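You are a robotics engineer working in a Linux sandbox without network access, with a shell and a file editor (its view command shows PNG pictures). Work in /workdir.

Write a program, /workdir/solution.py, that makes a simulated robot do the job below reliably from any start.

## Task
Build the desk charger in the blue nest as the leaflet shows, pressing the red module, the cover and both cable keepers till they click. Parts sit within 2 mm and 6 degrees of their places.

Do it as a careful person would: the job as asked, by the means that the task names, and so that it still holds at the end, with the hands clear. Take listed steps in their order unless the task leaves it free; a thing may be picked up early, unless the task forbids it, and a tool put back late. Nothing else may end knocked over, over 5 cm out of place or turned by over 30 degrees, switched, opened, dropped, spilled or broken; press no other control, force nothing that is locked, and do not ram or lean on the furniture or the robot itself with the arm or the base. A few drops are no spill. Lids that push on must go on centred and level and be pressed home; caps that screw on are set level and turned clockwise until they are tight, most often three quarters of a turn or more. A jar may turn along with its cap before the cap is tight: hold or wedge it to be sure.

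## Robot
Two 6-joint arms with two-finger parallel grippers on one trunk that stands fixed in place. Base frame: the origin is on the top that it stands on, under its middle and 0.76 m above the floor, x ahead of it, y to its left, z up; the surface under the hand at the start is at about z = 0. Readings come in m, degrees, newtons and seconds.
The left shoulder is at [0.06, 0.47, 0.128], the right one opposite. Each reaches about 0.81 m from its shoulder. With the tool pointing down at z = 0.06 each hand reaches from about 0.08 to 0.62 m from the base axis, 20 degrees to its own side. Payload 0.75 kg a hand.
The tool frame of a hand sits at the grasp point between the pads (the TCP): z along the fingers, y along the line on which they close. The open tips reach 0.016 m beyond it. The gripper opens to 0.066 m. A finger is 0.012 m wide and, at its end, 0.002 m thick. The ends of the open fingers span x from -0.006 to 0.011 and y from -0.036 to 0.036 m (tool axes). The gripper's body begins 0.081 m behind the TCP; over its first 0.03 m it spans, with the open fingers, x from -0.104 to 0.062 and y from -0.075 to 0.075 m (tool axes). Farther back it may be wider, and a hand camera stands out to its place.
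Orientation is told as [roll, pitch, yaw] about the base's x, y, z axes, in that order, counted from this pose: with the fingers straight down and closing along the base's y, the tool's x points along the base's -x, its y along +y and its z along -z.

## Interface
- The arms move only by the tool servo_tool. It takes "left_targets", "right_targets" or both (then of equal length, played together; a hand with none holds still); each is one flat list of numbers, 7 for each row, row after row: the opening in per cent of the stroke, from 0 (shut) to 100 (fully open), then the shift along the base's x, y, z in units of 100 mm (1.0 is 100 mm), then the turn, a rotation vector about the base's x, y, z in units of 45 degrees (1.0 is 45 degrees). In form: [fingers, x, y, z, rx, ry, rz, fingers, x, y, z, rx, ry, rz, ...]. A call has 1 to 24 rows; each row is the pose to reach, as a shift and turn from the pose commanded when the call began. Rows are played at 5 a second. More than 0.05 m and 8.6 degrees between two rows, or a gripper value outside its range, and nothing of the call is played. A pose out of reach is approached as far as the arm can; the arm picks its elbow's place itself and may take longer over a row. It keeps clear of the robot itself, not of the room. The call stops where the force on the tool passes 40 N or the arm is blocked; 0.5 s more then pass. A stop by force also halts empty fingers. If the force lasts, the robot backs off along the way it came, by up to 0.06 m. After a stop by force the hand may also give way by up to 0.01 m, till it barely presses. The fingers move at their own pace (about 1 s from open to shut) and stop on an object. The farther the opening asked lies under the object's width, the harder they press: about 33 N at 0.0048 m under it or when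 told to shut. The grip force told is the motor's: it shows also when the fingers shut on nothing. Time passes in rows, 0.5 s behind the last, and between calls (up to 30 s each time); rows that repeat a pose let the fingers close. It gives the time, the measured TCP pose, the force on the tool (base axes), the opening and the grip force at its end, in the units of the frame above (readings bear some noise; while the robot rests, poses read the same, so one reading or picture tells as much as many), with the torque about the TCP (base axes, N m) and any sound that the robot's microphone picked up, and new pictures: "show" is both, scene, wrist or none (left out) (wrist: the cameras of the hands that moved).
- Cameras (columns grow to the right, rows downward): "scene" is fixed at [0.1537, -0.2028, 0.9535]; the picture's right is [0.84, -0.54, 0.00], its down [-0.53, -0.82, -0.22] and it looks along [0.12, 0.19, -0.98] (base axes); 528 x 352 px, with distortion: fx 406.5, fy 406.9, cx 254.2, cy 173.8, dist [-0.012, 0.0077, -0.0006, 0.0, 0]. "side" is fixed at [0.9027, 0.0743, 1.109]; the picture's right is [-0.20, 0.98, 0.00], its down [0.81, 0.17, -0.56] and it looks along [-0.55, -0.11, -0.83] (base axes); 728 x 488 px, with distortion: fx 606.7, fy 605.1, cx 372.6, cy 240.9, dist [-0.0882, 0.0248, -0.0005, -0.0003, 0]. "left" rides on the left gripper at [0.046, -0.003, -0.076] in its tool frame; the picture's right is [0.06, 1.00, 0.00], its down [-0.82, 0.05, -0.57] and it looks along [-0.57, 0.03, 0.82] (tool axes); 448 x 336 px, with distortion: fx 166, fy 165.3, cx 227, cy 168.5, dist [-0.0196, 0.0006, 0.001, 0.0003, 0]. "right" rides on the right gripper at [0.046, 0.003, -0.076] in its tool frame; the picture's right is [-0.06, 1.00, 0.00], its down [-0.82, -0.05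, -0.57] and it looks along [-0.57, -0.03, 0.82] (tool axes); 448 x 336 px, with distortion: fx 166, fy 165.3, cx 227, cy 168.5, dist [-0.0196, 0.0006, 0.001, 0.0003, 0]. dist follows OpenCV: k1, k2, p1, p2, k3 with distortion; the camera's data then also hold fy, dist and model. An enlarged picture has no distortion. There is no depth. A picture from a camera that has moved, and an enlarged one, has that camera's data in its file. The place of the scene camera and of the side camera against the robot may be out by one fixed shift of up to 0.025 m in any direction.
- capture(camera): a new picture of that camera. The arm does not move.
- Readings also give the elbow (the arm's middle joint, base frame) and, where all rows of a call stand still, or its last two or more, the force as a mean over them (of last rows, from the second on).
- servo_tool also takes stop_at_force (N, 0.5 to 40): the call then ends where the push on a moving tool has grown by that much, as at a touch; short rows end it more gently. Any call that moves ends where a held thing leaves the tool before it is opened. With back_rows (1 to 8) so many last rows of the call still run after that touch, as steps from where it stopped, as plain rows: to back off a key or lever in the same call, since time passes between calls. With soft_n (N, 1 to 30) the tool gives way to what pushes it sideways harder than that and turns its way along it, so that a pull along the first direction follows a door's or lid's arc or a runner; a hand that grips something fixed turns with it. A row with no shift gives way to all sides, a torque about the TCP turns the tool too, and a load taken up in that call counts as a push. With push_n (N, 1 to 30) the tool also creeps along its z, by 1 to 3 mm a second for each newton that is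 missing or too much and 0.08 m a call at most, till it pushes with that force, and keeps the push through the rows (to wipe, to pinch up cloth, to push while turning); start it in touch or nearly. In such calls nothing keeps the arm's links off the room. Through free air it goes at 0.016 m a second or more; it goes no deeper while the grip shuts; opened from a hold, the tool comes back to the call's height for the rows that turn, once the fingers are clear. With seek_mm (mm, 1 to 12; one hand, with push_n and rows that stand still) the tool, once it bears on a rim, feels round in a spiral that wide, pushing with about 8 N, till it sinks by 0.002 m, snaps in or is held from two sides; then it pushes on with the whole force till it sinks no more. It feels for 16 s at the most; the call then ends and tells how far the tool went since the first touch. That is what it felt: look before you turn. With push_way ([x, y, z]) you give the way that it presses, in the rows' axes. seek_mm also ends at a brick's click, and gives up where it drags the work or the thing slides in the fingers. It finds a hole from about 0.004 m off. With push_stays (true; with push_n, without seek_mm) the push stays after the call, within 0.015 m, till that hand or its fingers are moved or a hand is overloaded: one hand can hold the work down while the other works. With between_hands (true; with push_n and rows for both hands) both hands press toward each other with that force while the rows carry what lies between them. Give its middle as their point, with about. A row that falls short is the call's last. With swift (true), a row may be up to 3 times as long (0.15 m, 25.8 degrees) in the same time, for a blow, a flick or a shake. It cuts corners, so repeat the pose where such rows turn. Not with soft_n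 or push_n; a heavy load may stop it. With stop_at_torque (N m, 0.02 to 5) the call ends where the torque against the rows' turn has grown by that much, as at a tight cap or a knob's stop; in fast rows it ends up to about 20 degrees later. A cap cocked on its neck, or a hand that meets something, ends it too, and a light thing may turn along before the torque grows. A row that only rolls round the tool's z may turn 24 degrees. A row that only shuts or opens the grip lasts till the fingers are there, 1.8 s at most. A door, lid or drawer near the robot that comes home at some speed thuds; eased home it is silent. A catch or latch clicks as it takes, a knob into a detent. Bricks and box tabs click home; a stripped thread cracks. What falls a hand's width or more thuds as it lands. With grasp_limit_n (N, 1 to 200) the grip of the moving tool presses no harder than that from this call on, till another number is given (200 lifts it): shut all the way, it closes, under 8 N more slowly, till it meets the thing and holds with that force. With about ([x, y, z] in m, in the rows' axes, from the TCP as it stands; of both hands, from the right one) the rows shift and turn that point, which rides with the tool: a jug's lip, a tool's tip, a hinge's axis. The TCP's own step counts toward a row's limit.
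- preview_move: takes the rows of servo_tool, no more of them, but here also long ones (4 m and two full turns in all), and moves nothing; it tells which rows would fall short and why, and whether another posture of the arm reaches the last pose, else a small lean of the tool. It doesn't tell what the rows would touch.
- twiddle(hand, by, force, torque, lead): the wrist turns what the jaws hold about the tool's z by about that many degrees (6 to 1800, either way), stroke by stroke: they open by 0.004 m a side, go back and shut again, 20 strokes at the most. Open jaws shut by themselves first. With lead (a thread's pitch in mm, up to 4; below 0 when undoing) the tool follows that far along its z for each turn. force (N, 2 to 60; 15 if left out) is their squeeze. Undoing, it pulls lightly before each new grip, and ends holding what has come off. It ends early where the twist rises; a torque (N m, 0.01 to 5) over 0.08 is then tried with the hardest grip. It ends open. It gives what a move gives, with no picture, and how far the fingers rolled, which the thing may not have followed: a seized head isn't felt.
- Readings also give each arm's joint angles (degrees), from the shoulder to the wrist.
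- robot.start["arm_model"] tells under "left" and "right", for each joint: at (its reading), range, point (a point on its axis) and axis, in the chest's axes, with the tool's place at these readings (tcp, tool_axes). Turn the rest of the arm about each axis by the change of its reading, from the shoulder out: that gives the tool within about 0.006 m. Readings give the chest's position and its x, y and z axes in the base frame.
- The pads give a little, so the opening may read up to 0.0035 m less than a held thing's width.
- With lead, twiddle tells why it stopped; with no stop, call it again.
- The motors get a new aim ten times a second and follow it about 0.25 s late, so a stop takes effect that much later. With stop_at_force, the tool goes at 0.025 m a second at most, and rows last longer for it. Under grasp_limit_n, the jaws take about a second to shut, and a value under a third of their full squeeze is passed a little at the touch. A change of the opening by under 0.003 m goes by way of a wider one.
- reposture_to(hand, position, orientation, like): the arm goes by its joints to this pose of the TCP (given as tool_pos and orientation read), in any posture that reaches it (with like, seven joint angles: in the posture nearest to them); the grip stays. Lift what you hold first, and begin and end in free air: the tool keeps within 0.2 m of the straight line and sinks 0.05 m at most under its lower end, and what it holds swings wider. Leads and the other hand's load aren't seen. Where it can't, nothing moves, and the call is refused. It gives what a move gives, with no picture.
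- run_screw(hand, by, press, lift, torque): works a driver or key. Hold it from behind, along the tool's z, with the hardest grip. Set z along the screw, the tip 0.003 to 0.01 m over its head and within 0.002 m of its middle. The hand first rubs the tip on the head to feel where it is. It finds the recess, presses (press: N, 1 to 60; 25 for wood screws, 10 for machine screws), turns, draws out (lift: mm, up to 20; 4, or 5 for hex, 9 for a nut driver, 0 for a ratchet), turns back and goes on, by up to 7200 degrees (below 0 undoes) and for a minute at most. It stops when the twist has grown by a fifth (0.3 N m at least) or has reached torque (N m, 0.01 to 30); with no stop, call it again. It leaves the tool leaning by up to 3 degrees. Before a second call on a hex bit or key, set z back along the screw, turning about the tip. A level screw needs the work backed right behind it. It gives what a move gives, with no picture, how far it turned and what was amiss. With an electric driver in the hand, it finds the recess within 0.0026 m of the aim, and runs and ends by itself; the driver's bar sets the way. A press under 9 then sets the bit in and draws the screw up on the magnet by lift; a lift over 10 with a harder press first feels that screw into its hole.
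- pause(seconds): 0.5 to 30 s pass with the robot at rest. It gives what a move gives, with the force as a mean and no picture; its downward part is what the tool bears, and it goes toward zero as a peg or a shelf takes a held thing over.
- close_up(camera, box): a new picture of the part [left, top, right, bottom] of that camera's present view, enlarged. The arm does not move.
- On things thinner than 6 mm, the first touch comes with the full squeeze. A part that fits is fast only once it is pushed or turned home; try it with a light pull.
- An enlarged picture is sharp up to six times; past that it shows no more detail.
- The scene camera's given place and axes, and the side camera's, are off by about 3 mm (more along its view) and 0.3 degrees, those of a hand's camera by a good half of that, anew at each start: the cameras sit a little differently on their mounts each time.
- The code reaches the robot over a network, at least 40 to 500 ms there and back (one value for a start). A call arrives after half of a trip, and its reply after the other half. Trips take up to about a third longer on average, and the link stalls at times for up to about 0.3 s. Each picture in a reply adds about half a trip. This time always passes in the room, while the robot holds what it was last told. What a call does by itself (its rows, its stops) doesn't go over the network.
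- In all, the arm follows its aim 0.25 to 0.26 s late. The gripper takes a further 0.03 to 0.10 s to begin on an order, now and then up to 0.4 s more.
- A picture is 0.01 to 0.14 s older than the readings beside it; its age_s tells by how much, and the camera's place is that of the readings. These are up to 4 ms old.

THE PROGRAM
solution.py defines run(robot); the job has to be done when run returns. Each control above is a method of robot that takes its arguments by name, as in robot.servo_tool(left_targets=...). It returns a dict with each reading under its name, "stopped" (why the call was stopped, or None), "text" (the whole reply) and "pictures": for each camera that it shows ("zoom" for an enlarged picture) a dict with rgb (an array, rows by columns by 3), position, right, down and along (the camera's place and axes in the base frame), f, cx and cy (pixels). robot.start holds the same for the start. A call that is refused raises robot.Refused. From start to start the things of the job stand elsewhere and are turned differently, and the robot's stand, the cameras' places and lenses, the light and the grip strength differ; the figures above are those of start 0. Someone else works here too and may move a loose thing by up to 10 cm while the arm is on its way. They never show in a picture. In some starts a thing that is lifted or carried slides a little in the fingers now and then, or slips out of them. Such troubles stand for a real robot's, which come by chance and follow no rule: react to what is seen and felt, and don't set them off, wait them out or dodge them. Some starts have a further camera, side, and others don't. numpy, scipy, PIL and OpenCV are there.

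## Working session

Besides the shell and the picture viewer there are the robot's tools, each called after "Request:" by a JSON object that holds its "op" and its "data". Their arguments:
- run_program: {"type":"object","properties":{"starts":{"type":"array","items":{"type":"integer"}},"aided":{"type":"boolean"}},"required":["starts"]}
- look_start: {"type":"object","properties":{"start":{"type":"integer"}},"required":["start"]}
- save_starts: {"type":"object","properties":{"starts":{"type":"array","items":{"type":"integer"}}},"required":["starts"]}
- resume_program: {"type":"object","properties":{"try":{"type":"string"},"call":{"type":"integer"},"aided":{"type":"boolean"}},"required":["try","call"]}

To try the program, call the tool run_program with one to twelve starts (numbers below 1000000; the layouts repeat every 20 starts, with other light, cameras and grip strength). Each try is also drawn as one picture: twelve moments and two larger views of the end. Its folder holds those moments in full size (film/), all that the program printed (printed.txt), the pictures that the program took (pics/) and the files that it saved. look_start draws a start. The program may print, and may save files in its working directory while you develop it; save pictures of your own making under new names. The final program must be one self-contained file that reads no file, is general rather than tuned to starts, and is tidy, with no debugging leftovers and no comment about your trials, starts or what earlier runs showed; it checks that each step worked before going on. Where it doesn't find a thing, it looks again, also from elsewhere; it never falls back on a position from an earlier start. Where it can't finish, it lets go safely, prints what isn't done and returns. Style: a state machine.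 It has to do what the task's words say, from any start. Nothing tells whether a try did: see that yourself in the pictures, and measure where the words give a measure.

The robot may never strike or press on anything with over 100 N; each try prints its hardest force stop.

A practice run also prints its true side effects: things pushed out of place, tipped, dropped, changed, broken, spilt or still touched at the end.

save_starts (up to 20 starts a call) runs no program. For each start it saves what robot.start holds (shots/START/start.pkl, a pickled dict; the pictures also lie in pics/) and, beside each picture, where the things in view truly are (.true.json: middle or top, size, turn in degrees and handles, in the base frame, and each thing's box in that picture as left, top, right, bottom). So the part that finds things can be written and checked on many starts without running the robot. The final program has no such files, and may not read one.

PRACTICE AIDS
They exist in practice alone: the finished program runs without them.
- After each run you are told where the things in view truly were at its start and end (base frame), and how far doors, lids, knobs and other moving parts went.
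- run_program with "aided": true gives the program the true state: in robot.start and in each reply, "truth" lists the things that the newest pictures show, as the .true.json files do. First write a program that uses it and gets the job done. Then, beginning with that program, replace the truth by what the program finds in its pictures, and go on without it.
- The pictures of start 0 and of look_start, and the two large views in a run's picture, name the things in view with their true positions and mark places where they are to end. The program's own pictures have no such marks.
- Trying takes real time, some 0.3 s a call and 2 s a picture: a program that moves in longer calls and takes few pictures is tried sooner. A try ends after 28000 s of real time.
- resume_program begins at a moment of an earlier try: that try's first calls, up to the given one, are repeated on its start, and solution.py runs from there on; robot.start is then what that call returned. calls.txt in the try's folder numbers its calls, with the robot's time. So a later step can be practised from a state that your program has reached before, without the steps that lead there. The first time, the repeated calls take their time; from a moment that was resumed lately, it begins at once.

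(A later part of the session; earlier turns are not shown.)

Request:
{"op": "run_program", "data": {"starts": [351,360,362,363,366,367,369,373,375,378]}}

```text
start 351: the program ran to its end; ended at 704 s after 382 calls; force stops 0; side effects: none; picture: runs/038_start351/film.png
truly, at the start (base frame, m): assembly nest middle [0.195, 0.067, 0.011], turned 174.0 degrees; lower housing middle [0.435, 0.219, 0.022], turned 178.0 degrees; main board middle [0.455, -0.05, 0.022], turned -90.0 degrees; mains inlet middle [0.227, 0.198, 0.011], turned -109.0 degrees; blue port block middle [0.365, 0.003, 0.023], turned -26.0 degrees; orange port block middle [0.518, -0.057, 0.011], turned 20.0 degrees; cooling block middle [0.27, -0.098, 0.005], turned -150.0 degrees; light guide middle [0.269, -0.034, 0.006], turned 90.0 degrees; control module middle [0.213, 0.25, 0.003], turned -116.0 degrees; top cover middle [0.457, 0.062, 0.018], turned -90.0 degrees; cable keeper middle [0.218, -0.093, 0.008], turned 174.0 degrees; cable keeper middle [0.399, 0.114, 0.02], turned 168.0 degrees; kit tray middle [0.395, 0.078, 0.006], turned -90.0 degrees; torn foam tray middle [0.446, -0.194, 0.01], turned -105.0 degrees; closing jig middle [0.33, 0.32, 0.021], turned -90.0 degrees; screwed charger board middle [0.475, 0.32, 0.02], turned -80.0 degrees
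truly, at the end (base frame, m): assembly nest middle [0.195, 0.067, 0.011], turned 174.0 degrees; lower housing middle [0.195, 0.066, 0.026], turned -6.0 degrees; main board middle [0.455, -0.05, 0.022], turned -90.0 degrees; mains inlet middle [0.227, 0.198, 0.011], turned -109.0 degrees; blue port block middle [0.365, 0.003, 0.023], turned -26.0 degrees; orange port block middle [0.518, -0.057, 0.011], turned 20.0 degrees; cooling block middle [0.27, -0.098, 0.005], turned -150.0 degrees; light guide middle [0.269, -0.034, 0.006], turned 90.0 degrees; control module middle [0.213, 0.25, 0.003], turned -116.0 degrees; top cover middle [0.195, 0.066, 0.042], turned -5.0 degrees; cable keeper middle [0.187, 0.067, 0.057], turned 174.0 degrees; cable keeper middle [0.163, 0.069, 0.057], turned -5.0 degrees; electric screwdriver middle [0.268, -0.37, 0.02], turned -33.0 degrees; fitted charger board middle [0.291, 0.434, 0.01], turned -50.0 degrees
truly, parts that move: feeder side door turns from 0 (shut) to 110 (open) degrees: 0 at the start, 0 to 0 on the way, 0 at the end; direction switch slides from 0 (shut) to 12 (open) mm: 0 at the start, 0 to 0 on the way, 0 at the end
PRACTICE RIM top cover {'name': None, 'a': np.int64(90), 'd': 4.082624113932903}
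top cover: it does not sit in its place
top cover: it may have come loose
second cable keeper: something is in the way of the fingers
second cable keeper: something is in the way of the fingers
second cable keeper: something is in the way of the fingers
The charger is built.
END done 4 calls 382 t=704 real=992 cpu=86

start 360: the program ran to its end; ended at 481 s after 263 calls; force stops 0; side effects: none; picture: runs/038_start360/film.png
truly, at the start (base frame, m): assembly nest middle [0.19, -0.075, 0.011], turned -76.0 degrees; lower housing middle [0.46, 0.158, 0.021], turned 179.0 degrees; main board middle [0.517, -0.119, 0.018], turned -81.0 degrees; mains inlet middle [0.254, 0.15, 0.011], turned 110.0 degrees; blue port block middle [0.517, -0.065, 0.009], turned 6.0 degrees; orange port block middle [0.362, 0.066, 0.023], turned 162.0 degrees; cooling block middle [0.379, -0.142, 0.021], turned -90.0 degrees; light guide middle [0.277, 0.058, 0.016], turned 4.0 degrees; control module middle [0.202, 0.063, 0.003], turned -66.0 degrees; top cover middle [0.277, -0.224, 0.013], turned 178.0 degrees; cable keeper middle [0.445, -0.027, 0.02], turned -50.0 degrees; cable keeper middle [0.348, -0.014, 0.02], turned 127.0 degrees; kit tray middle [0.395, -0.022, 0.006], turned -90.0 degrees; feeder side door middle [0.445, -0.459, 0.271], turned to 0.0 degrees (shut 0.0, open 110.0); closing jig middle [0.33, 0.22, 0.021], turned -90.0 degrees; screwed charger board middle [0.475, 0.22, 0.02], turned -80.0 degrees
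truly, at the end (base frame, m): assembly nest middle [0.19, -0.075, 0.011], turned -76.0 degrees; lower housing middle [0.19, -0.074, 0.026], turned 105.0 degrees; main board middle [0.517, -0.119, 0.018], turned -81.0 degrees; mains inlet middle [0.254, 0.15, 0.011], turned 110.0 degrees; blue port block middle [0.517, -0.065, 0.009], turned 6.0 degrees; orange port block middle [0.361, 0.066, 0.023], turned 162.0 degrees; cooling block middle [0.379, -0.142, 0.021], turned -90.0 degrees; light guide middle [0.277, 0.058, 0.016], turned 4.0 degrees; control module middle [0.202, 0.063, 0.003], turned -66.0 degrees; top cover middle [0.19, -0.074, 0.042], turned 104.0 degrees; cable keeper middle [0.198, -0.105, 0.057], turned 104.0 degrees; cable keeper middle [0.192, -0.082, 0.057], turned -76.0 degrees; usb test plug middle [0.203, 0.525, 0.004], turned -90.0 degrees; fitted charger board middle [0.267, 0.436, 0.01], turned -105.0 degrees; charger middle [0.278, 0.433, 0.01], turned -105.0 degrees; electric screwdriver middle [0.268, -0.47, 0.02], turned -33.0 degrees
truly, parts that move: feeder side door turns from 0 (shut) to 110 (open) degrees: 0 at the start, 0 to 0 on the way, 0 at the end; counter reset button slides from 0 (shut) to 3 (open) mm: -0 at the start, -0 to -0 on the way, -0 at the end; tester power button slides from 0 (shut) to 3 (open) mm: -0 at the start, -0 to -0 on the way, -0 at the end; direction switch slides from 0 (shut) to 12 (open) mm: 0 at the start, 0 to 0 on the way, 0 at the end
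PRACTICE RIM first cable keeper {'name': None, 'a': np.int64(270), 'd': 5.745540123015379}
first cable keeper: the work is not where it was
top cover: it may have come loose
The charger is built.
END done 4 calls 263 t=481 real=705 cpu=59

start 362: the program ran to its end; ended at 448 s after 236 calls; force stops 0; side effects: none; picture: runs/038_start362/film.png
truly, at the start (base frame, m): assembly nest middle [0.19, -0.014, 0.011], turned -95.0 degrees; lower housing middle [0.42, 0.107, 0.022], turned -104.0 degrees; main board middle [0.426, -0.16, 0.023], turned -38.0 degrees; mains inlet middle [0.247, 0.112, 0.011], turned -165.0 degrees; blue port block middle [0.316, 0.051, 0.023], turned -9.0 degrees; orange port block middle [0.334, -0.099, 0.023], turned -91.0 degrees; cooling block middle [0.297, -0.211, 0.005], turned -98.0 degrees; light guide middle [0.209, 0.125, 0.016], turned -65.0 degrees; control module middle [0.325, 0.098, 0.018], turned -90.0 degrees; top cover middle [0.457, -0.038, 0.018], turned -90.0 degrees; cable keeper middle [0.494, 0.103, 0.02], turned 88.0 degrees; cable keeper middle [0.395, -0.014, 0.02], turned 84.0 degrees; kit tray middle [0.395, -0.022, 0.006], turned -90.0 degrees; torn foam tray middle [0.446, -0.294, 0.01], turned -105.0 degrees; closing jig middle [0.33, 0.22, 0.021], turned -90.0 degrees; feeder side door middle [0.445, -0.459, 0.271], turned to 0.0 degrees (shut 0.0, open 110.0)
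truly, at the end (base frame, m): assembly nest middle [0.19, -0.014, 0.011], turned -95.0 degrees; lower housing middle [0.19, -0.015, 0.026], turned 85.0 degrees; main board middle [0.426, -0.16, 0.023], turned -38.0 degrees; mains inlet middle [0.247, 0.112, 0.011], turned -165.0 degrees; blue port block middle [0.316, 0.051, 0.023], turned -9.0 degrees; orange port block middle [0.334, -0.099, 0.023], turned -91.0 degrees; cooling block middle [0.297, -0.211, 0.005], turned -98.0 degrees; light guide middle [0.209, 0.125, 0.016], turned -65.0 degrees; control module middle [0.325, 0.098, 0.018], turned -90.0 degrees; top cover middle [0.19, -0.015, 0.042], turned 86.0 degrees; cable keeper middle [0.19, -0.023, 0.057], turned 85.0 degrees; cable keeper middle [0.188, -0.047, 0.057], turned 85.0 degrees; usb test plug middle [0.203, 0.525, 0.004], turned -90.0 degrees; electric screwdriver middle [0.268, -0.47, 0.02], turned -33.0 degrees; fitted charger board middle [0.267, 0.436, 0.01], turned -105.0 degrees; charger middle [0.278, 0.433, 0.01], turned -105.0 degrees
truly, parts that move: feeder side door turns from 0 (shut) to 110 (open) degrees: 0 at the start, 0 to 0 on the way, 0 at the end
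lower housing: the left hand was stopped on its way
PRACTICE RIM second cable keeper {'name': None, 'a': np.int64(45), 'd': 3.596800667845429}
The charger is built.
END done 4 calls 236 t=447 real=661 cpu=45

start 363: the program ran to its end; ended at 485 s after 288 calls; force stops 0; side effects: none; picture: runs/038_start363/film.png
truly, at the start (base frame, m): assembly nest middle [0.17, -0.093, 0.011], turned 160.0 degrees; lower housing middle [0.457, -0.01, 0.02], turned -90.0 degrees; main board middle [0.455, -0.25, 0.022], turned -90.0 degrees; mains inlet middle [0.437, 0.086, 0.011], turned -178.0 degrees; blue port block middle [0.384, -0.232, 0.023], turned 130.0 degrees; orange port block middle [0.371, -0.272, 0.023], turned 117.0 degrees; cooling block middle [0.521, 0.049, 0.005], turned -2.0 degrees; light guide middle [0.22, -0.257, 0.016], turned -73.0 degrees; control module middle [0.325, -0.002, 0.018], turned -90.0 degrees; top cover middle [0.457, -0.138, 0.018], turned -90.0 degrees; cable keeper middle [0.512, -0.251, 0.007], turned 164.0 degrees; cable keeper middle [0.262, -0.271, 0.008], turned -48.0 degrees; closing jig middle [0.33, 0.12, 0.021], turned -90.0 degrees; screwed charger board middle [0.475, 0.12, 0.02], turned -80.0 degrees; fitted charger board middle [0.291, 0.234, 0.01], turned -50.0 degrees; charger middle [0.3, 0.242, 0.01], turned -50.0 degrees
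truly, at the end (base frame, m): assembly nest middle [0.17, -0.093, 0.011], turned 160.0 degrees; lower housing middle [0.17, -0.094, 0.026], turned -20.0 degrees; main board middle [0.455, -0.25, 0.022], turned -90.0 degrees; mains inlet middle [0.437, 0.086, 0.011], turned -178.0 degrees; blue port block middle [0.384, -0.232, 0.023], turned 130.0 degrees; orange port block middle [0.371, -0.272, 0.023], turned 117.0 degrees; cooling block middle [0.521, 0.049, 0.005], turned -2.0 degrees; light guide middle [0.22, -0.257, 0.016], turned -73.0 degrees; control module middle [0.325, -0.002, 0.018], turned -90.0 degrees; top cover middle [0.17, -0.094, 0.042], turned -20.0 degrees; cable keeper middle [0.14, -0.083, 0.057], turned -20.0 degrees; cable keeper middle [0.162, -0.091, 0.057], turned 160.0 degrees; usb test plug middle [0.203, 0.425, 0.004], turned -90.0 degrees; tester power button middle [0.244, 0.475, 0.027], slid to -0.0 (shut 0.0, open 0.003); test button middle [0.244, 0.522, 0.027], slid to -0.0 (shut 0.0, open 0.003); fitted charger board middle [0.267, 0.336, 0.01], turned -105.0 degrees
truly, parts that move: feeder side door turns from 0 (shut) to 110 (open) degrees: 0 at the start, 0 to 0 on the way, 0 at the end; tester power button slides from 0 (shut) to 3 (open) mm: -0 at the start, -0 to -0 on the way, -0 at the end; test button slides from 0 (shut) to 3 (open) mm: -0 at the start, -0 to -0 on the way, -0 at the end
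PRACTICE RIM first cable keeper {'name': None, 'a': np.int64(90), 'd': 4.382254489301819}
first cable keeper: the work is not where it was
top cover: it may have come loose
The charger is built.
END done 4 calls 288 t=485 real=756 cpu=72

start 366: the program ran to its end; ended at 1044 s after 598 calls; force stops 2, the hardest at 47 N; side effects: none; picture: runs/038_start366/film.png
truly, at the start (base frame, m): assembly nest middle [0.188, 0.125, 0.011], turned 29.0 degrees; lower housing middle [0.442, 0.213, 0.022], turned 48.0 degrees; main board middle [0.427, -0.034, 0.023], turned -3.0 degrees; mains inlet middle [0.332, 0.147, 0.023], turned 129.0 degrees; blue port block middle [0.296, 0.016, 0.023], turned -15.0 degrees; orange port block middle [0.52, 0.098, 0.011], turned 177.0 degrees; cooling block middle [0.265, -0.06, 0.005], turned -172.0 degrees; light guide middle [0.528, 0.187, 0.016], turned -79.0 degrees; control module middle [0.27, 0.237, 0.003], turned 180.0 degrees; top cover middle [0.457, 0.062, 0.018], turned -90.0 degrees; cable keeper middle [0.52, -0.006, 0.008], turned -153.0 degrees; cable keeper middle [0.397, 0.068, 0.02], turned 58.0 degrees; kit tray middle [0.395, 0.078, 0.006], turned -90.0 degrees; torn foam tray middle [0.446, -0.194, 0.01], turned -105.0 degrees; closing jig middle [0.33, 0.32, 0.021], turned -90.0 degrees; feeder side door middle [0.445, -0.359, 0.271], turned to 0.0 degrees (shut 0.0, open 110.0)
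truly, at the end (base frame, m): assembly nest middle [0.188, 0.125, 0.011], turned 29.0 degrees; lower housing middle [0.167, 0.239, 0.01], turned 27.0 degrees; main board middle [0.427, -0.034, 0.023], turned -3.0 degrees; mains inlet middle [0.332, 0.147, 0.023], turned 129.0 degrees; blue port block middle [0.296, 0.016, 0.023], turned -15.0 degrees; orange port block middle [0.52, 0.098, 0.011], turned 177.0 degrees; cooling block middle [0.265, -0.06, 0.005], turned -172.0 degrees; light guide middle [0.528, 0.187, 0.016], turned -79.0 degrees; control module middle [0.27, 0.237, 0.003], turned 180.0 degrees; top cover middle [0.167, 0.239, 0.026], turned 28.0 degrees; cable keeper middle [0.16, 0.235, 0.041], turned -151.0 degrees; cable keeper middle [0.138, 0.224, 0.041], turned 28.0 degrees; torn foam tray middle [0.446, -0.194, 0.01], turned -105.0 degrees; lone unscrewed charger board middle [0.615, -0.235, 0.02], turned -102.0 degrees; feeder side door middle [0.445, -0.359, 0.271], turned to 0.0 degrees (shut 0.0, open 110.0); manual feed button middle [0.568, -0.348, 0.06], slid to -0.0 (shut 0.0, open 0.003)
truly, parts that move: feeder side door turns from 0 (shut) to 110 (open) degrees: 0 at the start, 0 to 0 on the way, 0 at the end; direction switch slides from 0 (shut) to 12 (open) mm: 0 at the start, 0 to 0 on the way, 0 at the end; manual feed button slides from 0 (shut) to 3 (open) mm: -0 at the start, -0 to -0 on the way, -0 at the end; feeder power button slides from 0 (shut) to 3 (open) mm: -0 at the start, -0 to -0 on the way, -0 at the end
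PRACTICE RIM second cable keeper {'name': None, 'a': np.int64(270), 'd': 4.524222868895565}
second cable keeper: it does not sit in its place
top cover: it may have come loose
first cable keeper: it may have come loose
first cable keeper: the left hand was stopped on its way
first cable keeper: its place is not where it was
top cover: it may have come loose
top cover: it is nowhere to be seen
END done 0 calls 598 t=1044 real=1502 cpu=182

start 367: the program ran to its end; ended at 604 s after 335 calls; force stops 0; side effects: none; picture: runs/038_start367/film.png
truly, at the start (base frame, m): assembly nest middle [0.179, -0.134, 0.011], turned 105.0 degrees; lower housing middle [0.457, 0.04, 0.02], turned -90.0 degrees; main board middle [0.308, -0.26, 0.02], turned -28.0 degrees; mains inlet middle [0.222, 0.046, 0.011], turned -91.0 degrees; blue port block middle [0.345, -0.148, 0.023], turned -165.0 degrees; orange port block middle [0.346, -0.082, 0.023], turned -73.0 degrees; cooling block middle [0.506, -0.225, 0.012], turned -180.0 degrees; light guide middle [0.177, 0.031, 0.016], turned 112.0 degrees; control module middle [0.325, 0.048, 0.018], turned -90.0 degrees; top cover middle [0.457, -0.088, 0.018], turned -90.0 degrees; cable keeper middle [0.275, 0.092, 0.008], turned 34.0 degrees; cable keeper middle [0.469, -0.186, 0.019], turned -88.0 degrees; closing jig middle [0.33, 0.17, 0.021], turned -90.0 degrees; feeder side door middle [0.445, -0.509, 0.271], turned to 0.0 degrees (shut 0.0, open 110.0); kit tray middle [0.395, -0.072, 0.006], turned -90.0 degrees; screwed charger board middle [0.475, 0.17, 0.02], turned -80.0 degrees
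truly, at the end (base frame, m): assembly nest middle [0.179, -0.134, 0.011], turned 105.0 degrees; lower housing middle [0.179, -0.133, 0.026], turned 105.0 degrees; main board middle [0.308, -0.26, 0.02], turned -28.0 degrees; mains inlet middle [0.222, 0.046, 0.011], turned -91.0 degrees; blue port block middle [0.345, -0.148, 0.023], turned -165.0 degrees; orange port block middle [0.346, -0.082, 0.023], turned -73.0 degrees; cooling block middle [0.506, -0.225, 0.012], turned -180.0 degrees; light guide middle [0.177, 0.031, 0.016], turned 112.0 degrees; control module middle [0.325, 0.048, 0.018], turned -90.0 degrees; top cover middle [0.179, -0.133, 0.042], turned 105.0 degrees; cable keeper middle [0.181, -0.141, 0.057], turned 105.0 degrees; cable keeper middle [0.187, -0.164, 0.057], turned 105.0 degrees; usb test plug middle [0.203, 0.475, 0.004], turned -90.0 degrees; fitted charger board middle [0.267, 0.386, 0.01], turned -105.0 degrees; tester power button middle [0.244, 0.525, 0.027], slid to -0.0 (shut 0.0, open 0.003); charger middle [0.278, 0.383, 0.01], turned -105.0 degrees
truly, parts that move: feeder side door turns from 0 (shut) to 110 (open) degrees: 0 at the start, 0 to 0 on the way, 0 at the end; counter reset button slides from 0 (shut) to 3 (open) mm: -0 at the start, -0 to -0 on the way, -0 at the end; tester power button slides from 0 (shut) to 3 (open) mm: -0 at the start, -0 to -0 on the way, -0 at the end
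PRACTICE RIM first cable keeper {'name': None, 'a': np.int64(45), 'd': 4.712493184609132}
first cable keeper: it does not sit in its place
top cover: it may have come loose
second cable keeper: it is no longer where it was seen
The charger is built.
END done 4 calls 335 t=604 real=877 cpu=81

start 369: the program ran to its end; ended at 452 s after 264 calls; force stops 0; side effects: none; picture: runs/038_start369/film.png
truly, at the start (base frame, m): assembly nest middle [0.182, 0.048, 0.011], turned -84.0 degrees; lower housing middle [0.457, 0.19, 0.02], turned -90.0 degrees; main board middle [0.455, -0.05, 0.022], turned -90.0 degrees; mains inlet middle [0.515, -0.073, 0.011], turned -63.0 degrees; blue port block middle [0.34, 0.096, 0.023], turned -159.0 degrees; orange port block middle [0.376, 0.138, 0.023], turned -13.0 degrees; cooling block middle [0.379, -0.042, 0.021], turned -90.0 degrees; light guide middle [0.194, 0.237, 0.016], turned -78.0 degrees; control module middle [0.409, 0.303, 0.003], turned -143.0 degrees; top cover middle [0.457, 0.062, 0.018], turned -90.0 degrees; cable keeper middle [0.237, 0.316, 0.008], turned 63.0 degrees; cable keeper middle [0.343, -0.077, 0.02], turned -147.0 degrees; feeder side door middle [0.445, -0.359, 0.271], turned to 0.0 degrees (shut 0.0, open 110.0); kit tray middle [0.395, 0.078, 0.006], turned -90.0 degrees; torn foam tray middle [0.446, -0.194, 0.01], turned -105.0 degrees; closing jig middle [0.33, 0.32, 0.021], turned -90.0 degrees
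truly, at the end (base frame, m): assembly nest middle [0.182, 0.048, 0.011], turned -84.0 degrees; lower housing middle [0.181, 0.048, 0.026], turned 96.0 degrees; main board middle [0.455, -0.05, 0.022], turned -90.0 degrees; mains inlet middle [0.515, -0.073, 0.011], turned -63.0 degrees; blue port block middle [0.34, 0.096, 0.023], turned -159.0 degrees; orange port block middle [0.376, 0.138, 0.023], turned -13.0 degrees; cooling block middle [0.379, -0.042, 0.021], turned -90.0 degrees; light guide middle [0.194, 0.237, 0.016], turned -78.0 degrees; control module middle [0.409, 0.303, 0.003], turned -143.0 degrees; top cover middle [0.181, 0.048, 0.042], turned 95.0 degrees; cable keeper middle [0.182, 0.04, 0.057], turned -85.0 degrees; cable keeper middle [0.184, 0.016, 0.057], turned -85.0 degrees; electric screwdriver middle [0.268, -0.37, 0.02], turned -33.0 degrees
truly, parts that move: feeder side door turns from 0 (shut) to 110 (open) degrees: 0 at the start, 0 to 0 on the way, 0 at the end; direction switch slides from 0 (shut) to 12 (open) mm: 0 at the start, 0 to 0 on the way, 0 at the end
PRACTICE RIM first cable keeper {'name': None, 'a': np.int64(270), 'd': 3.5221203578744342}
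first cable keeper: the work is not where it was
top cover: it may have come loose
The charger is built.
END done 4 calls 264 t=452 real=708 cpu=57

start 373: the program ran to its end; ended at 722 s after 387 calls; force stops 0; side effects: none; picture: runs/038_start373/film.png
truly, at the start (base frame, m): assembly nest middle [0.23, 0.089, 0.011], turned -92.0 degrees; lower housing middle [0.457, 0.19, 0.02], turned -90.0 degrees; main board middle [0.455, -0.05, 0.022], turned -90.0 degrees; mains inlet middle [0.334, 0.084, 0.023], turned -92.0 degrees; blue port block middle [0.223, -0.059, 0.011], turned -101.0 degrees; orange port block middle [0.384, -0.014, 0.023], turned 99.0 degrees; cooling block middle [0.267, -0.07, 0.005], turned 163.0 degrees; light guide middle [0.327, -0.042, 0.024], turned 39.0 degrees; control module middle [0.269, 0.221, 0.003], turned -40.0 degrees; top cover middle [0.457, 0.062, 0.018], turned -90.0 degrees; cable keeper middle [0.319, 0.136, 0.02], turned -59.0 degrees; cable keeper middle [0.316, -0.111, 0.011], turned 151.0 degrees; closing jig middle [0.33, 0.32, 0.021], turned -90.0 degrees; screwed charger board middle [0.475, 0.32, 0.02], turned -80.0 degrees; torn foam tray middle [0.446, -0.194, 0.01], turned -105.0 degrees; kit tray middle [0.395, 0.078, 0.006], turned -90.0 degrees
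truly, at the end (base frame, m): assembly nest middle [0.23, 0.089, 0.011], turned -92.0 degrees; lower housing middle [0.23, 0.089, 0.026], turned 89.0 degrees; main board middle [0.455, -0.05, 0.022], turned -90.0 degrees; mains inlet middle [0.334, 0.084, 0.023], turned -92.0 degrees; blue port block middle [0.223, -0.059, 0.011], turned -101.0 degrees; orange port block middle [0.384, -0.014, 0.023], turned 99.0 degrees; cooling block middle [0.267, -0.07, 0.005], turned 163.0 degrees; light guide middle [0.327, -0.042, 0.024], turned 39.0 degrees; control module middle [0.269, 0.221, 0.003], turned -40.0 degrees; top cover middle [0.23, 0.089, 0.042], turned 90.0 degrees; cable keeper middle [0.23, 0.057, 0.057], turned -91.0 degrees; cable keeper middle [0.23, 0.081, 0.057], turned -91.0 degrees; electric screwdriver middle [0.268, -0.37, 0.02], turned -33.0 degrees; fitted charger board middle [0.291, 0.434, 0.01], turned -50.0 degrees; usb test plug middle [0.203, 0.625, 0.004], turned -90.0 degrees; fitted charger board middle [0.267, 0.536, 0.01], turned -105.0 degrees
truly, parts that move: feeder side door turns from 0 (shut) to 110 (open) degrees: 0 at the start, 0 to 0 on the way, 0 at the end
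PRACTICE RIM top cover {'name': None, 'a': np.int64(45), 'd': 3.8964919047535984}
top cover: it does not sit in its place
second cable keeper: it does not go in
The charger is built.
END done 4 calls 387 t=722 real=1047 cpu=66

start 375: the program ran to its end; ended at 669 s after 382 calls; force stops 0; side effects: none; picture: runs/038_start375/film.png
truly, at the start (base frame, m): assembly nest middle [0.187, -0.093, 0.011], turned -118.0 degrees; lower housing middle [0.457, 0.09, 0.02], turned -90.0 degrees; main board middle [0.343, -0.123, 0.023], turned 83.0 degrees; mains inlet middle [0.273, 0.039, 0.011], turned -101.0 degrees; blue port block middle [0.516, 0.035, 0.011], turned 178.0 degrees; orange port block middle [0.467, -0.143, 0.022], turned -38.0 degrees; cooling block middle [0.179, 0.087, 0.005], turned 63.0 degrees; light guide middle [0.51, 0.215, 0.016], turned 82.0 degrees; control module middle [0.417, 0.229, 0.003], turned 147.0 degrees; top cover middle [0.457, -0.038, 0.018], turned -90.0 degrees; cable keeper middle [0.389, 0.17, 0.007], turned 68.0 degrees; cable keeper middle [0.252, 0.149, 0.008], turned 117.0 degrees; kit tray middle [0.395, -0.022, 0.006], turned -90.0 degrees; closing jig middle [0.33, 0.22, 0.021], turned -90.0 degrees; torn foam tray middle [0.446, -0.294, 0.01], turned -105.0 degrees; screwed charger board middle [0.475, 0.22, 0.02], turned -80.0 degrees
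truly, at the end (base frame, m): assembly nest middle [0.187, -0.094, 0.011], turned -119.0 degrees; lower housing middle [0.187, -0.093, 0.026], turned -119.0 degrees; main board middle [0.343, -0.123, 0.023], turned 83.0 degrees; mains inlet middle [0.273, 0.039, 0.011], turned -101.0 degrees; blue port block middle [0.516, 0.035, 0.011], turned 178.0 degrees; orange port block middle [0.467, -0.143, 0.022], turned -38.0 degrees; cooling block middle [0.179, 0.087, 0.005], turned 63.0 degrees; light guide middle [0.51, 0.215, 0.016], turned 82.0 degrees; control module middle [0.417, 0.229, 0.003], turned 147.0 degrees; top cover middle [0.187, -0.093, 0.042], turned -119.0 degrees; cable keeper middle [0.203, -0.065, 0.057], turned 61.0 degrees; cable keeper middle [0.191, -0.086, 0.057], turned 61.0 degrees; usb test plug middle [0.203, 0.525, 0.004], turned -90.0 degrees; electric screwdriver middle [0.268, -0.47, 0.02], turned -33.0 degrees; fitted charger board middle [0.267, 0.436, 0.01], turned -105.0 degrees; charger middle [0.278, 0.433, 0.01], turned -105.0 degrees
truly, parts that move: feeder side door turns from 0 (shut) to 110 (open) degrees: 0 at the start, 0 to 0 on the way, 0 at the end
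PRACTICE RIM first cable keeper {'name': None, 'a': np.int64(90), 'd': 5.13774084566085}
first cable keeper: the work is not where it was
top cover: it may have come loose
The charger is built.
END done 4 calls 382 t=669 real=983 cpu=86

start 378: the program ran to its end; ended at 434 s after 239 calls; force stops 0; side effects: none; picture: runs/038_start378/film.png
truly, at the start (base frame, m): assembly nest middle [0.18, 0.058, 0.011], turned -158.0 degrees; lower housing middle [0.457, 0.19, 0.02], turned -90.0 degrees; main board middle [0.455, -0.05, 0.022], turned -90.0 degrees; mains inlet middle [0.33, -0.009, 0.023], turned 152.0 degrees; blue port block middle [0.389, 0.274, 0.009], turned 22.0 degrees; orange port block middle [0.285, -0.119, 0.009], turned -33.0 degrees; cooling block middle [0.517, 0.014, 0.005], turned 29.0 degrees; light guide middle [0.38, 0.126, 0.026], turned -92.0 degrees; control module middle [0.242, -0.059, 0.003], turned -71.0 degrees; top cover middle [0.457, 0.062, 0.018], turned -90.0 degrees; cable keeper middle [0.191, 0.199, 0.008], turned -45.0 degrees; cable keeper middle [0.287, -0.167, 0.008], turned -11.0 degrees; torn foam tray middle [0.446, -0.194, 0.01], turned -105.0 degrees; feeder side door middle [0.445, -0.359, 0.271], turned to 0.0 degrees (shut 0.0, open 110.0); kit tray middle [0.395, 0.078, 0.006], turned -90.0 degrees; closing jig middle [0.33, 0.32, 0.021], turned -90.0 degrees
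truly, at the end (base frame, m): assembly nest middle [0.18, 0.058, 0.011], turned -158.0 degrees; lower housing middle [0.18, 0.058, 0.026], turned 22.0 degrees; main board middle [0.455, -0.05, 0.022], turned -90.0 degrees; mains inlet middle [0.33, -0.009, 0.023], turned 152.0 degrees; blue port block middle [0.389, 0.274, 0.009], turned 22.0 degrees; orange port block middle [0.285, -0.119, 0.009], turned -33.0 degrees; cooling block middle [0.517, 0.014, 0.005], turned 29.0 degrees; light guide middle [0.38, 0.126, 0.026], turned -92.0 degrees; control module middle [0.242, -0.059, 0.003], turned -71.0 degrees; top cover middle [0.18, 0.058, 0.042], turned 22.0 degrees; cable keeper middle [0.15, 0.046, 0.057], turned 23.0 degrees; cable keeper middle [0.172, 0.055, 0.057], turned -158.0 degrees; electric screwdriver middle [0.268, -0.37, 0.02], turned -33.0 degrees
truly, parts that move: feeder side door turns from 0 (shut) to 110 (open) degrees: 0 at the start, 0 to 0 on the way, 0 at the end
lower housing: the left hand was stopped on its way
PRACTICE RIM first cable keeper {'name': None, 'a': np.int64(45), 'd': 4.6955495691747995}
first cable keeper: it does not sit in its place
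The charger is built.
END done 4 calls 239 t=434 real=658 cpu=57
```

```bash
cd /workdir; n=$(grep -n "PRACTICE RIM" runs/038_start366/log.txt | cut -d: -f1); tail -n +$n runs/038_start366/log.txt | cut -c1-140 | grep -v "track top\|^     mv" | head -110
```

```text
>> PRACTICE RIM second cable keeper {'name': None, 'a': np.int64(270), 'd': 4.524222868895565}
STATE 186 second cable keeper check t=325 real=516
   track 0188 NEST OK sup [0.91 0.91] inn [-0.41 -0.51 -1.37 -0.33 -0.55  0.33] z 3.9
   track 0188 COVER NO sup [0.25] inn [-0.15  0.89  1.95 -1.02 -0.44 -0.74] z -1.0
   track 0188 KEEPER OK sup [0.88 0.88] inn [ 1.12  0.5  -1.27 -4.55 -2.78  1.27] z 3.8
   track 0190 NEST OK sup [0.59 0.59] inn [-0.54  0.45  0.67  0.63 -0.71  0.21] z 2.8
   track 0190 COVER NO sup [0.3] inn [ 1.51 -1.53  2.66 -1.29 -1.61  0.04] z -1.0
   track 0190 KEEPER OK sup [0.86 0.87] inn [ 0.69 -1.32 -0.59 -0.64 -0.44  0.16] z 3.5
   misfit [ 0.45 -5.02  3.47 -4.63  0.02  0.97]
>> second cable keeper: it does not sit in its place
STATE 190 second cable keeper recover t=331 real=525
STATE 190 second cable keeper review t=331 real=525
   nest [183.99 125.12  10.47] moved [-1.73  0.44  0.06  0.02 -0.01 -0.11]
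   nest [184.88 124.75  10.5 ] moved [ 0.89 -0.37  0.03  0.    0.    0.05]
STATE 208 second cable keeper inspect t=347 real=554
   track 0210 NEST OK sup [0.75 0.75] inn [ 1.05 -1.42 -1.67 -2.08 -0.43  0.03] z 8.1
   track 0210 COVER NO sup [0.75] inn [ 3.56 -5.52  2.88 -4.53 -3.07  1.22] z 7.5
   track 0210 HOUSING NO sup [0.11] inn [ 1.64  4.76 -1.25  0.67 -6.13  0.39] z -1.0
   track 0210 COVER OK sup [0.75 0.76] inn [ 3.57 -5.53  2.87 -4.58 -3.07  1.21] z 3.1
   misfit [ 0.29 -5.15  3.2  -4.95 -0.3   2.  ]
   track 0210 KEEPER OK sup [0.83 0.83] inn [ 0.28  0.06  0.37 -0.44  0.12  0.  ] z 1.3
   misfit [ 0.07 -0.02  0.49 -0.13  0.14  0.61]
   track 0212 NEST OK sup [0.7 0.7] inn [-0.04  0.85 -0.03  0.75  1.58 -0.18] z 4.6
   track 0212 COVER OK sup [0.81] inn [ 0.71 -0.65 -0.22 -0.21  0.07 -0.18] z 1.7
   track 0212 HOUSING OK sup [0.92] inn [-1.19  0.09 -0.12  0.97  1.11 -0.37] z 3.7
   track 0212 COVER OK sup [0.81 0.81] inn [ 0.11 -0.05  0.   -0.22 -0.1   0.03] z 0.9
   misfit [ 0.39 -5.5   3.07 -4.77 -0.02  1.84]
   track 0215 COVER OK sup [0.89 0.89] inn [ 0.08 -0.89  0.01 -0.46 -0.15  0.02] z 1.5
   track 0215 NEST OK sup [0.94] inn [ 0.66  0.3  -0.08 -0.61 -0.86 -0.24] z 3.2
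   track 0215 COVER OK sup [0.89 0.89] inn [ 0.01 -0.09  0.01 -0.35 -0.16  0.01] z 0.7
   misfit [-0.1  -5.83  3.04 -4.86  0.05  1.95]
>> top cover: it may have come loose
STATE 215 top cover find t=365 real=577
   adopt 0221 COVER [188.97 119.95  45.21] yaw -148.3 tilt 4.7 sup [0.74 0.67 0.65] z [45.   46.21 45.1 ]
   misfit [-0.69  6.06  2.41  4.7  -0.5   2.15]
STATE 221 top cover choose t=378 real=594
   plan 0.01 left w 58 final lean 5/0 tip [-0. -0.  4.] goal [185.38 124.88  33.8 ]
STATE 221 top cover pick t=378 real=594
   track 0224 COVER OK sup [0.87 0.87] inn [-0.33 -0.74  0.67 -0.35 -0.36 -0.27] z 1.7
   track 0231 COVER OK sup [0.7 0.7] inn [ 0.36 -0.06 -0.25 -0.6  -0.84 -0.06] z 1.2
STATE 231 top cover carry t=398 real=621
STATE 232 top cover align t=401 real=627
   track 0233 COVER OK sup [0.76 0.76] inn [ 0.03 -0.01  0.05 -0.02  0.15 -0.1 ] z 0.7
   track 0233 NEST OK sup [0.93 0.93] inn [ 0.32 -0.07  0.08 -0.02 -0.01  0.04] z 0.6
   track 0235 COVER OK sup [0.72 0.72] inn [ 0.02 -0.04  0.01 -0.21 -0.   -0.03] z 0.4
   track 0235 NEST OK sup [0.74 0.74] inn [-0.24 -0.    0.24  0.36  0.68  0.02] z 2.3
   track 0237 COVER OK sup [0.76 0.76] inn [-0.   -0.01  0.05  0.16  0.17 -0.06] z 0.6
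   track 0237 NEST OK sup [0.79 0.79] inn [ 0.21 -0.6  -0.24 -0.15  0.03  0.  ] z 1.3
   track 0240 COVER OK sup [0.74 0.75] inn [ 0.21 -0.24  0.77  0.07  1.12  0.21] z 1.6
   track 0240 NEST OK sup [0.93 0.93] inn [-0.04  0.12 -0.06 -0.06 -0.06 -0.01] z 0.3
STATE 240 top cover insert t=411 real=652
   misfit [ 1.5   1.13  4.84  0.04 -0.3  -0.05]
   track 0244 COVER OK sup [0.78 0.78] inn [ 0.14 -0.09  0.44  0.22  0.74  0.07] z 1.9
   track 0244 NEST OK sup [0.94 0.95] inn [-0.65 -0.32  0.18 -0.18 -0.03  0.03] z 0.8
   misfit [ 1.34  1.27  5.12 -0.24 -0.8   0.01]
STATE 244 top cover insert t=416 real=661
   misfit [-0.15  0.45  2.39  0.48 -0.11  0.2 ]
   bear 3 [188.02 125.84  54.24] F [ 0.  -2.   5.9]
   track 0250 COVER OK sup [0.78 0.78] inn [ 0.02  0.04 -0.01  0.26  0.08  0.19] z 0.5
   track 0250 NEST OK sup [0.79 0.8 ] inn [ 0.53 -0.09 -0.64 -0.49 -0.08 -0.11] z 2.3
   misfit [ 0.13  0.27  0.61 -0.1  -0.14  0.39]
STATE 254 top cover check t=432 real=687
   track 0256 NEST OK sup [0.84 0.84] inn [ 0.33  0.03 -0.9   0.11  0.03  0.22] z 2.5
   track 0256 COVER OK sup [0.76 0.76] inn [ 0.04  0.57  0.16 -1.24  0.21 -0.13] z 1.3
   track 0258 NEST OK sup [0.69 0.69] inn [-0.2  -0.58 -0.27 -0.38  0.26 -0.19] z 1.6
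   track 0258 COVER OK sup [0.73 0.73] inn [-0.39  0.8  -0.43  1.28 -0.41  0.42] z 3.9
   misfit [-0.26 -0.67  0.46  0.41 -0.62  0.42]
STATE 258 top cover accept t=438 real=696
STATE 258 second cable keeper inspect t=438 real=696
   track 0260 NEST OK sup [0.74 0.75] inn [ 0.39 -1.09  0.28 -0.75  0.26 -0.02] z 3.1
   track 0260 COVER OK sup [0.72] inn [-0.31  0.13 -0.32  0.45 -0.5   0.31] z 0.8
   track 0260 COVER OK sup [0.72 0.72] inn [-0.02  0.02  0.02  0.09 -0.06  0.03] z 0.2
   misfit [ 0.03 -0.85 -0.07  0.22  0.09  0.71]
   track 0260 KEEPER NO sup [0.09 0.12] inn [-2.18 -1.89  1.74 -3.56  7.41 -7.65] z 6.4
   track 0262 NEST OK sup [0.75 0.76] inn [-0.58  0.19 -0.38  0.64  1.13 -0.05] z 4.0
   track 0262 COVER NO sup [0.8] inn [ 0.95 -1.01  1.55 -0.23 -0.58 -0.23] z 5.5
   track 0262 HOUSING OK sup [0.62] inn [-0.43  0.29 -0.64  2.45  2.12  0.22] z 4.2
   track 0262 KEEPER NO sup [0.19 0.2 ] inn [ 2.08 -2.72  6.72 -3.01  4.26  0.5 ] z 6.6
   track 0265 NEST OK sup [0.85 0.85] inn [ 0.15 -0.08 -0.38 -0.03  0.01 -0.02] z 1.0
   track 0265 COVER OK sup [0.81] inn [-0.2  -0.75  0.36  0.03  0.05  0.04] z 2.9
   track 0265 KEEPER NO sup [0.16 0.16] inn [  3.27   0.92   1.67   6.96 -14.86  -0.93] z 8.4
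>> first cable keeper: it may have come loose
STATE 265 first cable keeper find t=453 real=714
   adopt 0269 KEEPER [177.72 121.05  58.17] yaw 30.8 tilt 0.4 sup [0.79 0.83] z [59.   58.12]
   misfit [-16.33   0.7    1.42  -0.01   0.49   0.51]
STATE 269 first cable keeper choose t=462 real=733
   plan 0.31 left w 26 final lean 0/0 tip [-0.   0.   6.5] goal [192.2  128.68  48.78]
STATE 269 first cable keeper pick t=462 real=733
   track 0272 KEEPER OK sup [0.8 0.8] inn [ 0.69 -0.78  0.21  0.08 -0.36  0.09] z 1.2
   STOPPED 280 stopped in row 5 (left hand): the held thing left the tool; the commanded pose is now the measured one
>> first cable keeper: the left hand was stopped on its way
STATE 280 first cable keeper recover t=487 real=760
STATE 281 first cable keeper review t=490 real=763
   anchor 282 left [-0.2   0.9   0.    0.17  0.1  -0.  ]
   nest [185.71 123.99  10.46] moved [-0.08 -0.08  0.01  0.   -0.   -0.02]
   nest [185.68 124.01  10.47] moved [-0.03  0.02  0.01  0.   -0.    0.  ]
STATE 300 first cable keeper inspect t=504 real=788
   track 0302 NEST OK sup [0.75 0.75] inn [ 0.58 -1.5  -0.52 -2.34 -0.06  0.09] z 7.1
   track 0302 COVER OK sup [0.67] inn [ 0.94 -0.54  0.81  0.34 -0.2   0.04] z 1.2
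   track 0302 COVER OK sup [0.66 0.67] inn [-0.02  0.05  0.11  0.19 -0.07  0.07] z 0.4
   misfit [-0.26  0.01  0.59 -0.24  0.44  0.79]
STATE 302 first cable keeper find t=507 real=792
   adopt 0306 KEEPER [179.66 119.4   58.36] yaw 30.9 tilt 0.3 sup [0.85 0.84] z [58.31 58.66]
   misfit [-15.67  -0.87   1.02   0.09   0.52   0.65]
STATE 306 first cable keeper choose t=517 real=809
   plan 0.31 left w 26 final lean 0/0 tip [ 0.  -0.   6.5] goal [192.8  128.12  49.47]
STATE 306 first cable keeper pick t=517 real=809
   track 0309 KEEPER OK sup [0.79 0.79] inn [-0.35  0.42  0.29 -0.23  0.04 -0.14] z 0.9
   track 0315 KEEPER OK sup [0.64 0.64] inn [ 0.02 -0.05  0.24  0.05 -1.08 -0.12] z 0.7
STATE 315 first cable keeper carry t=538 real=831
```

```bash
cd /workdir; for s in 362 378; do grep -B6 -A8 "STOPPED" runs/038_start$s/log.txt | cut -c1-170 | head -18; echo; done; for s in 373 375; do grep "^STATE" runs/038_start$s/log.txt | sed 's/ t=.*//; s/STATE [0-9]* //' | uniq -c | tail -32 | tr '\n' ';' | sed 's/  */ /g'; echo; done
```

```text
     mv 37 l free to [423.51 105.48  51.74] miss [ 0.86 -1.2  -0.25] F [ 4.3 -4.1  0.3] w 66.0
     mv 38 l free to [422.16 106.67  36.14] miss [-0.55  0.01  0.16] F [ 2.5 -2.4 -1. ] w 66.0
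     mv 40 l cont to [422.01 107.41  46.52] miss [-0.78  1.3  -1.73] F [-3.1  3.1 -1.6] w 56.7
     mv 41 l free to [421.49 108.46  67.47] miss [-0.51  1.05 -1.05] F [-3.1  3.3 -0.9] w 56.7
   track 0042 HOUSING OK sup [0.69 0.69] inn [-0.03 -0.21  0.03 -0.02  0.01 -0.2 ] z 0.5
STATE 42 lower housing carry t=74 real=113
   STOPPED 43 stopped in row 8 (left hand): the held thing left the tool; the commanded pose is now the measured one
>> lower housing: the left hand was stopped on its way
STATE 43 lower housing recover t=77 real=117
     mv 44 l cont to [401.43  85.53 120.78] miss [ 3.47 -1.74  9.43] F [ 1.2 -0.6 -0.1] w 0.6
STATE 44 lower housing review t=79 real=120
   anchor 45 left [ 0.8  -0.8   0.   -0.17 -0.25 -0.02]
     mv 47 l free to [-118.42  376.37  199.11] miss [ 1.2   0.93 -0.9 ] F [ 3.2  2.9 -2.5] w 0.6
   track top TRAY OK sup [0.77] inn [-1.48 -0.23  3.56 -0.16  0.24  0.09] z 1.9
   nest [190.71 -17.92  10.46] moved [-2.32 -0.68 -0.02  0.    0.   -0.05]

     mv 35 l free to [459.34 189.65  36.22] miss [ 1.69 -0.86  0.64] F [ 0.   1.2 -1.5] w 65.9
     mv 36 l free to [457.01 191.41  35.21] miss [-0.64  0.9  -0.37] F [-3.9  2.7 -1.6] w 65.9
     mv 38 l cont to [458.62 190.25  46.35] miss [ 1.28 -0.69 -1.1 ] F [ 0.9 -1.2 -1.3] w 56.8
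     mv 39 l free to [459.03 190.09  66.77] miss [ 0.41 -0.15 -1.58] F [-0.6  0.1 -2.1] w 56.8
   track 0040 HOUSING OK sup [0.71 0.71] inn [ 0.35 -0.38 -3.55 -0.36 -1.45 -0.12] z 1.4
STATE 40 lower housing carry t=72 real=118
   STOPPED 41 stopped in row 20 (left hand): the held thing left the tool; the commanded pose is now the measured one
>> lower housing: the left hand was stopped on its way
STATE 41 lower housing recover t=77 real=125
     mv 42 l cont to [319.77  87.78 136.39] miss [ 0.13 -1.18  9.58] F [-3.   4.3 -3. ] w 0.0
STATE 42 lower housing review t=80 real=128
   anchor 43 left [0.  0.  0.1 0.  0.  0. ]
     mv 44 l free to [-115.5   375.79  201.38] miss [ 2.58 -1.75 -0.8 ] F [ 2.9  1.7 -0.5] w 0.0
   track top TRAY OK sup [0.91] inn [-1.2  -0.51  4.37 -0.02 -0.13  0.17] z 1.8
   nest [180.87  58.02  10.45] moved [-0.06  2.36  0.04  0.01  0.01  0.18]

 1 first cable keeper carry; 1 first cable keeper align; 1 first cable keeper insert; 1 first cable keeper check; 1 first cable keeper accept; 1 second cable keeper find; 1 second cable keeper choose; 1 second cable keeper pick; 1 second cable keeper carry; 1 second cable keeper align; 6 second cable keeper insert; 1 second cable keeper align; 6 second cable keeper insert; 1 second cable keeper align; 6 second cable keeper insert; 1 second cable keeper align; 6 second cable keeper insert; 1 second cable keeper recover; 1 second cable keeper carry; 1 second cable keeper put_down; 1 second cable keeper review; 1 second cable keeper inspect; 1 second cable keeper find; 1 second cable keeper choose; 1 second cable keeper pick; 1 second cable keeper carry; 1 second cable keeper align; 1 second cable keeper insert; 1 second cable keeper check; 1 second cable keeper accept; 1 second cable keeper inspect; 1 second cable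 keeper finish;
 1 first cable keeper inspect; 1 top cover find; 1 top cover choose; 1 top cover pick; 1 top cover carry; 1 top cover align; 1 top cover insert; 1 top cover check; 1 top cover accept; 1 first cable keeper inspect; 1 first cable keeper find; 1 first cable keeper accept; 1 second cable keeper find; 1 second cable keeper choose; 1 second cable keeper pick; 1 second cable keeper carry; 1 second cable keeper put_down; 1 second cable keeper find; 1 second cable keeper choose; 1 second cable keeper pick; 1 second cable keeper carry; 1 second cable keeper put_down; 1 second cable keeper find; 1 second cable keeper choose; 1 second cable keeper pick; 1 second cable keeper carry; 1 second cable keeper align; 1 second cable keeper insert; 1 second cable keeper check; 1 second cable keeper accept; 1 second cable keeper inspect; 1 second cable keeper finish;
```

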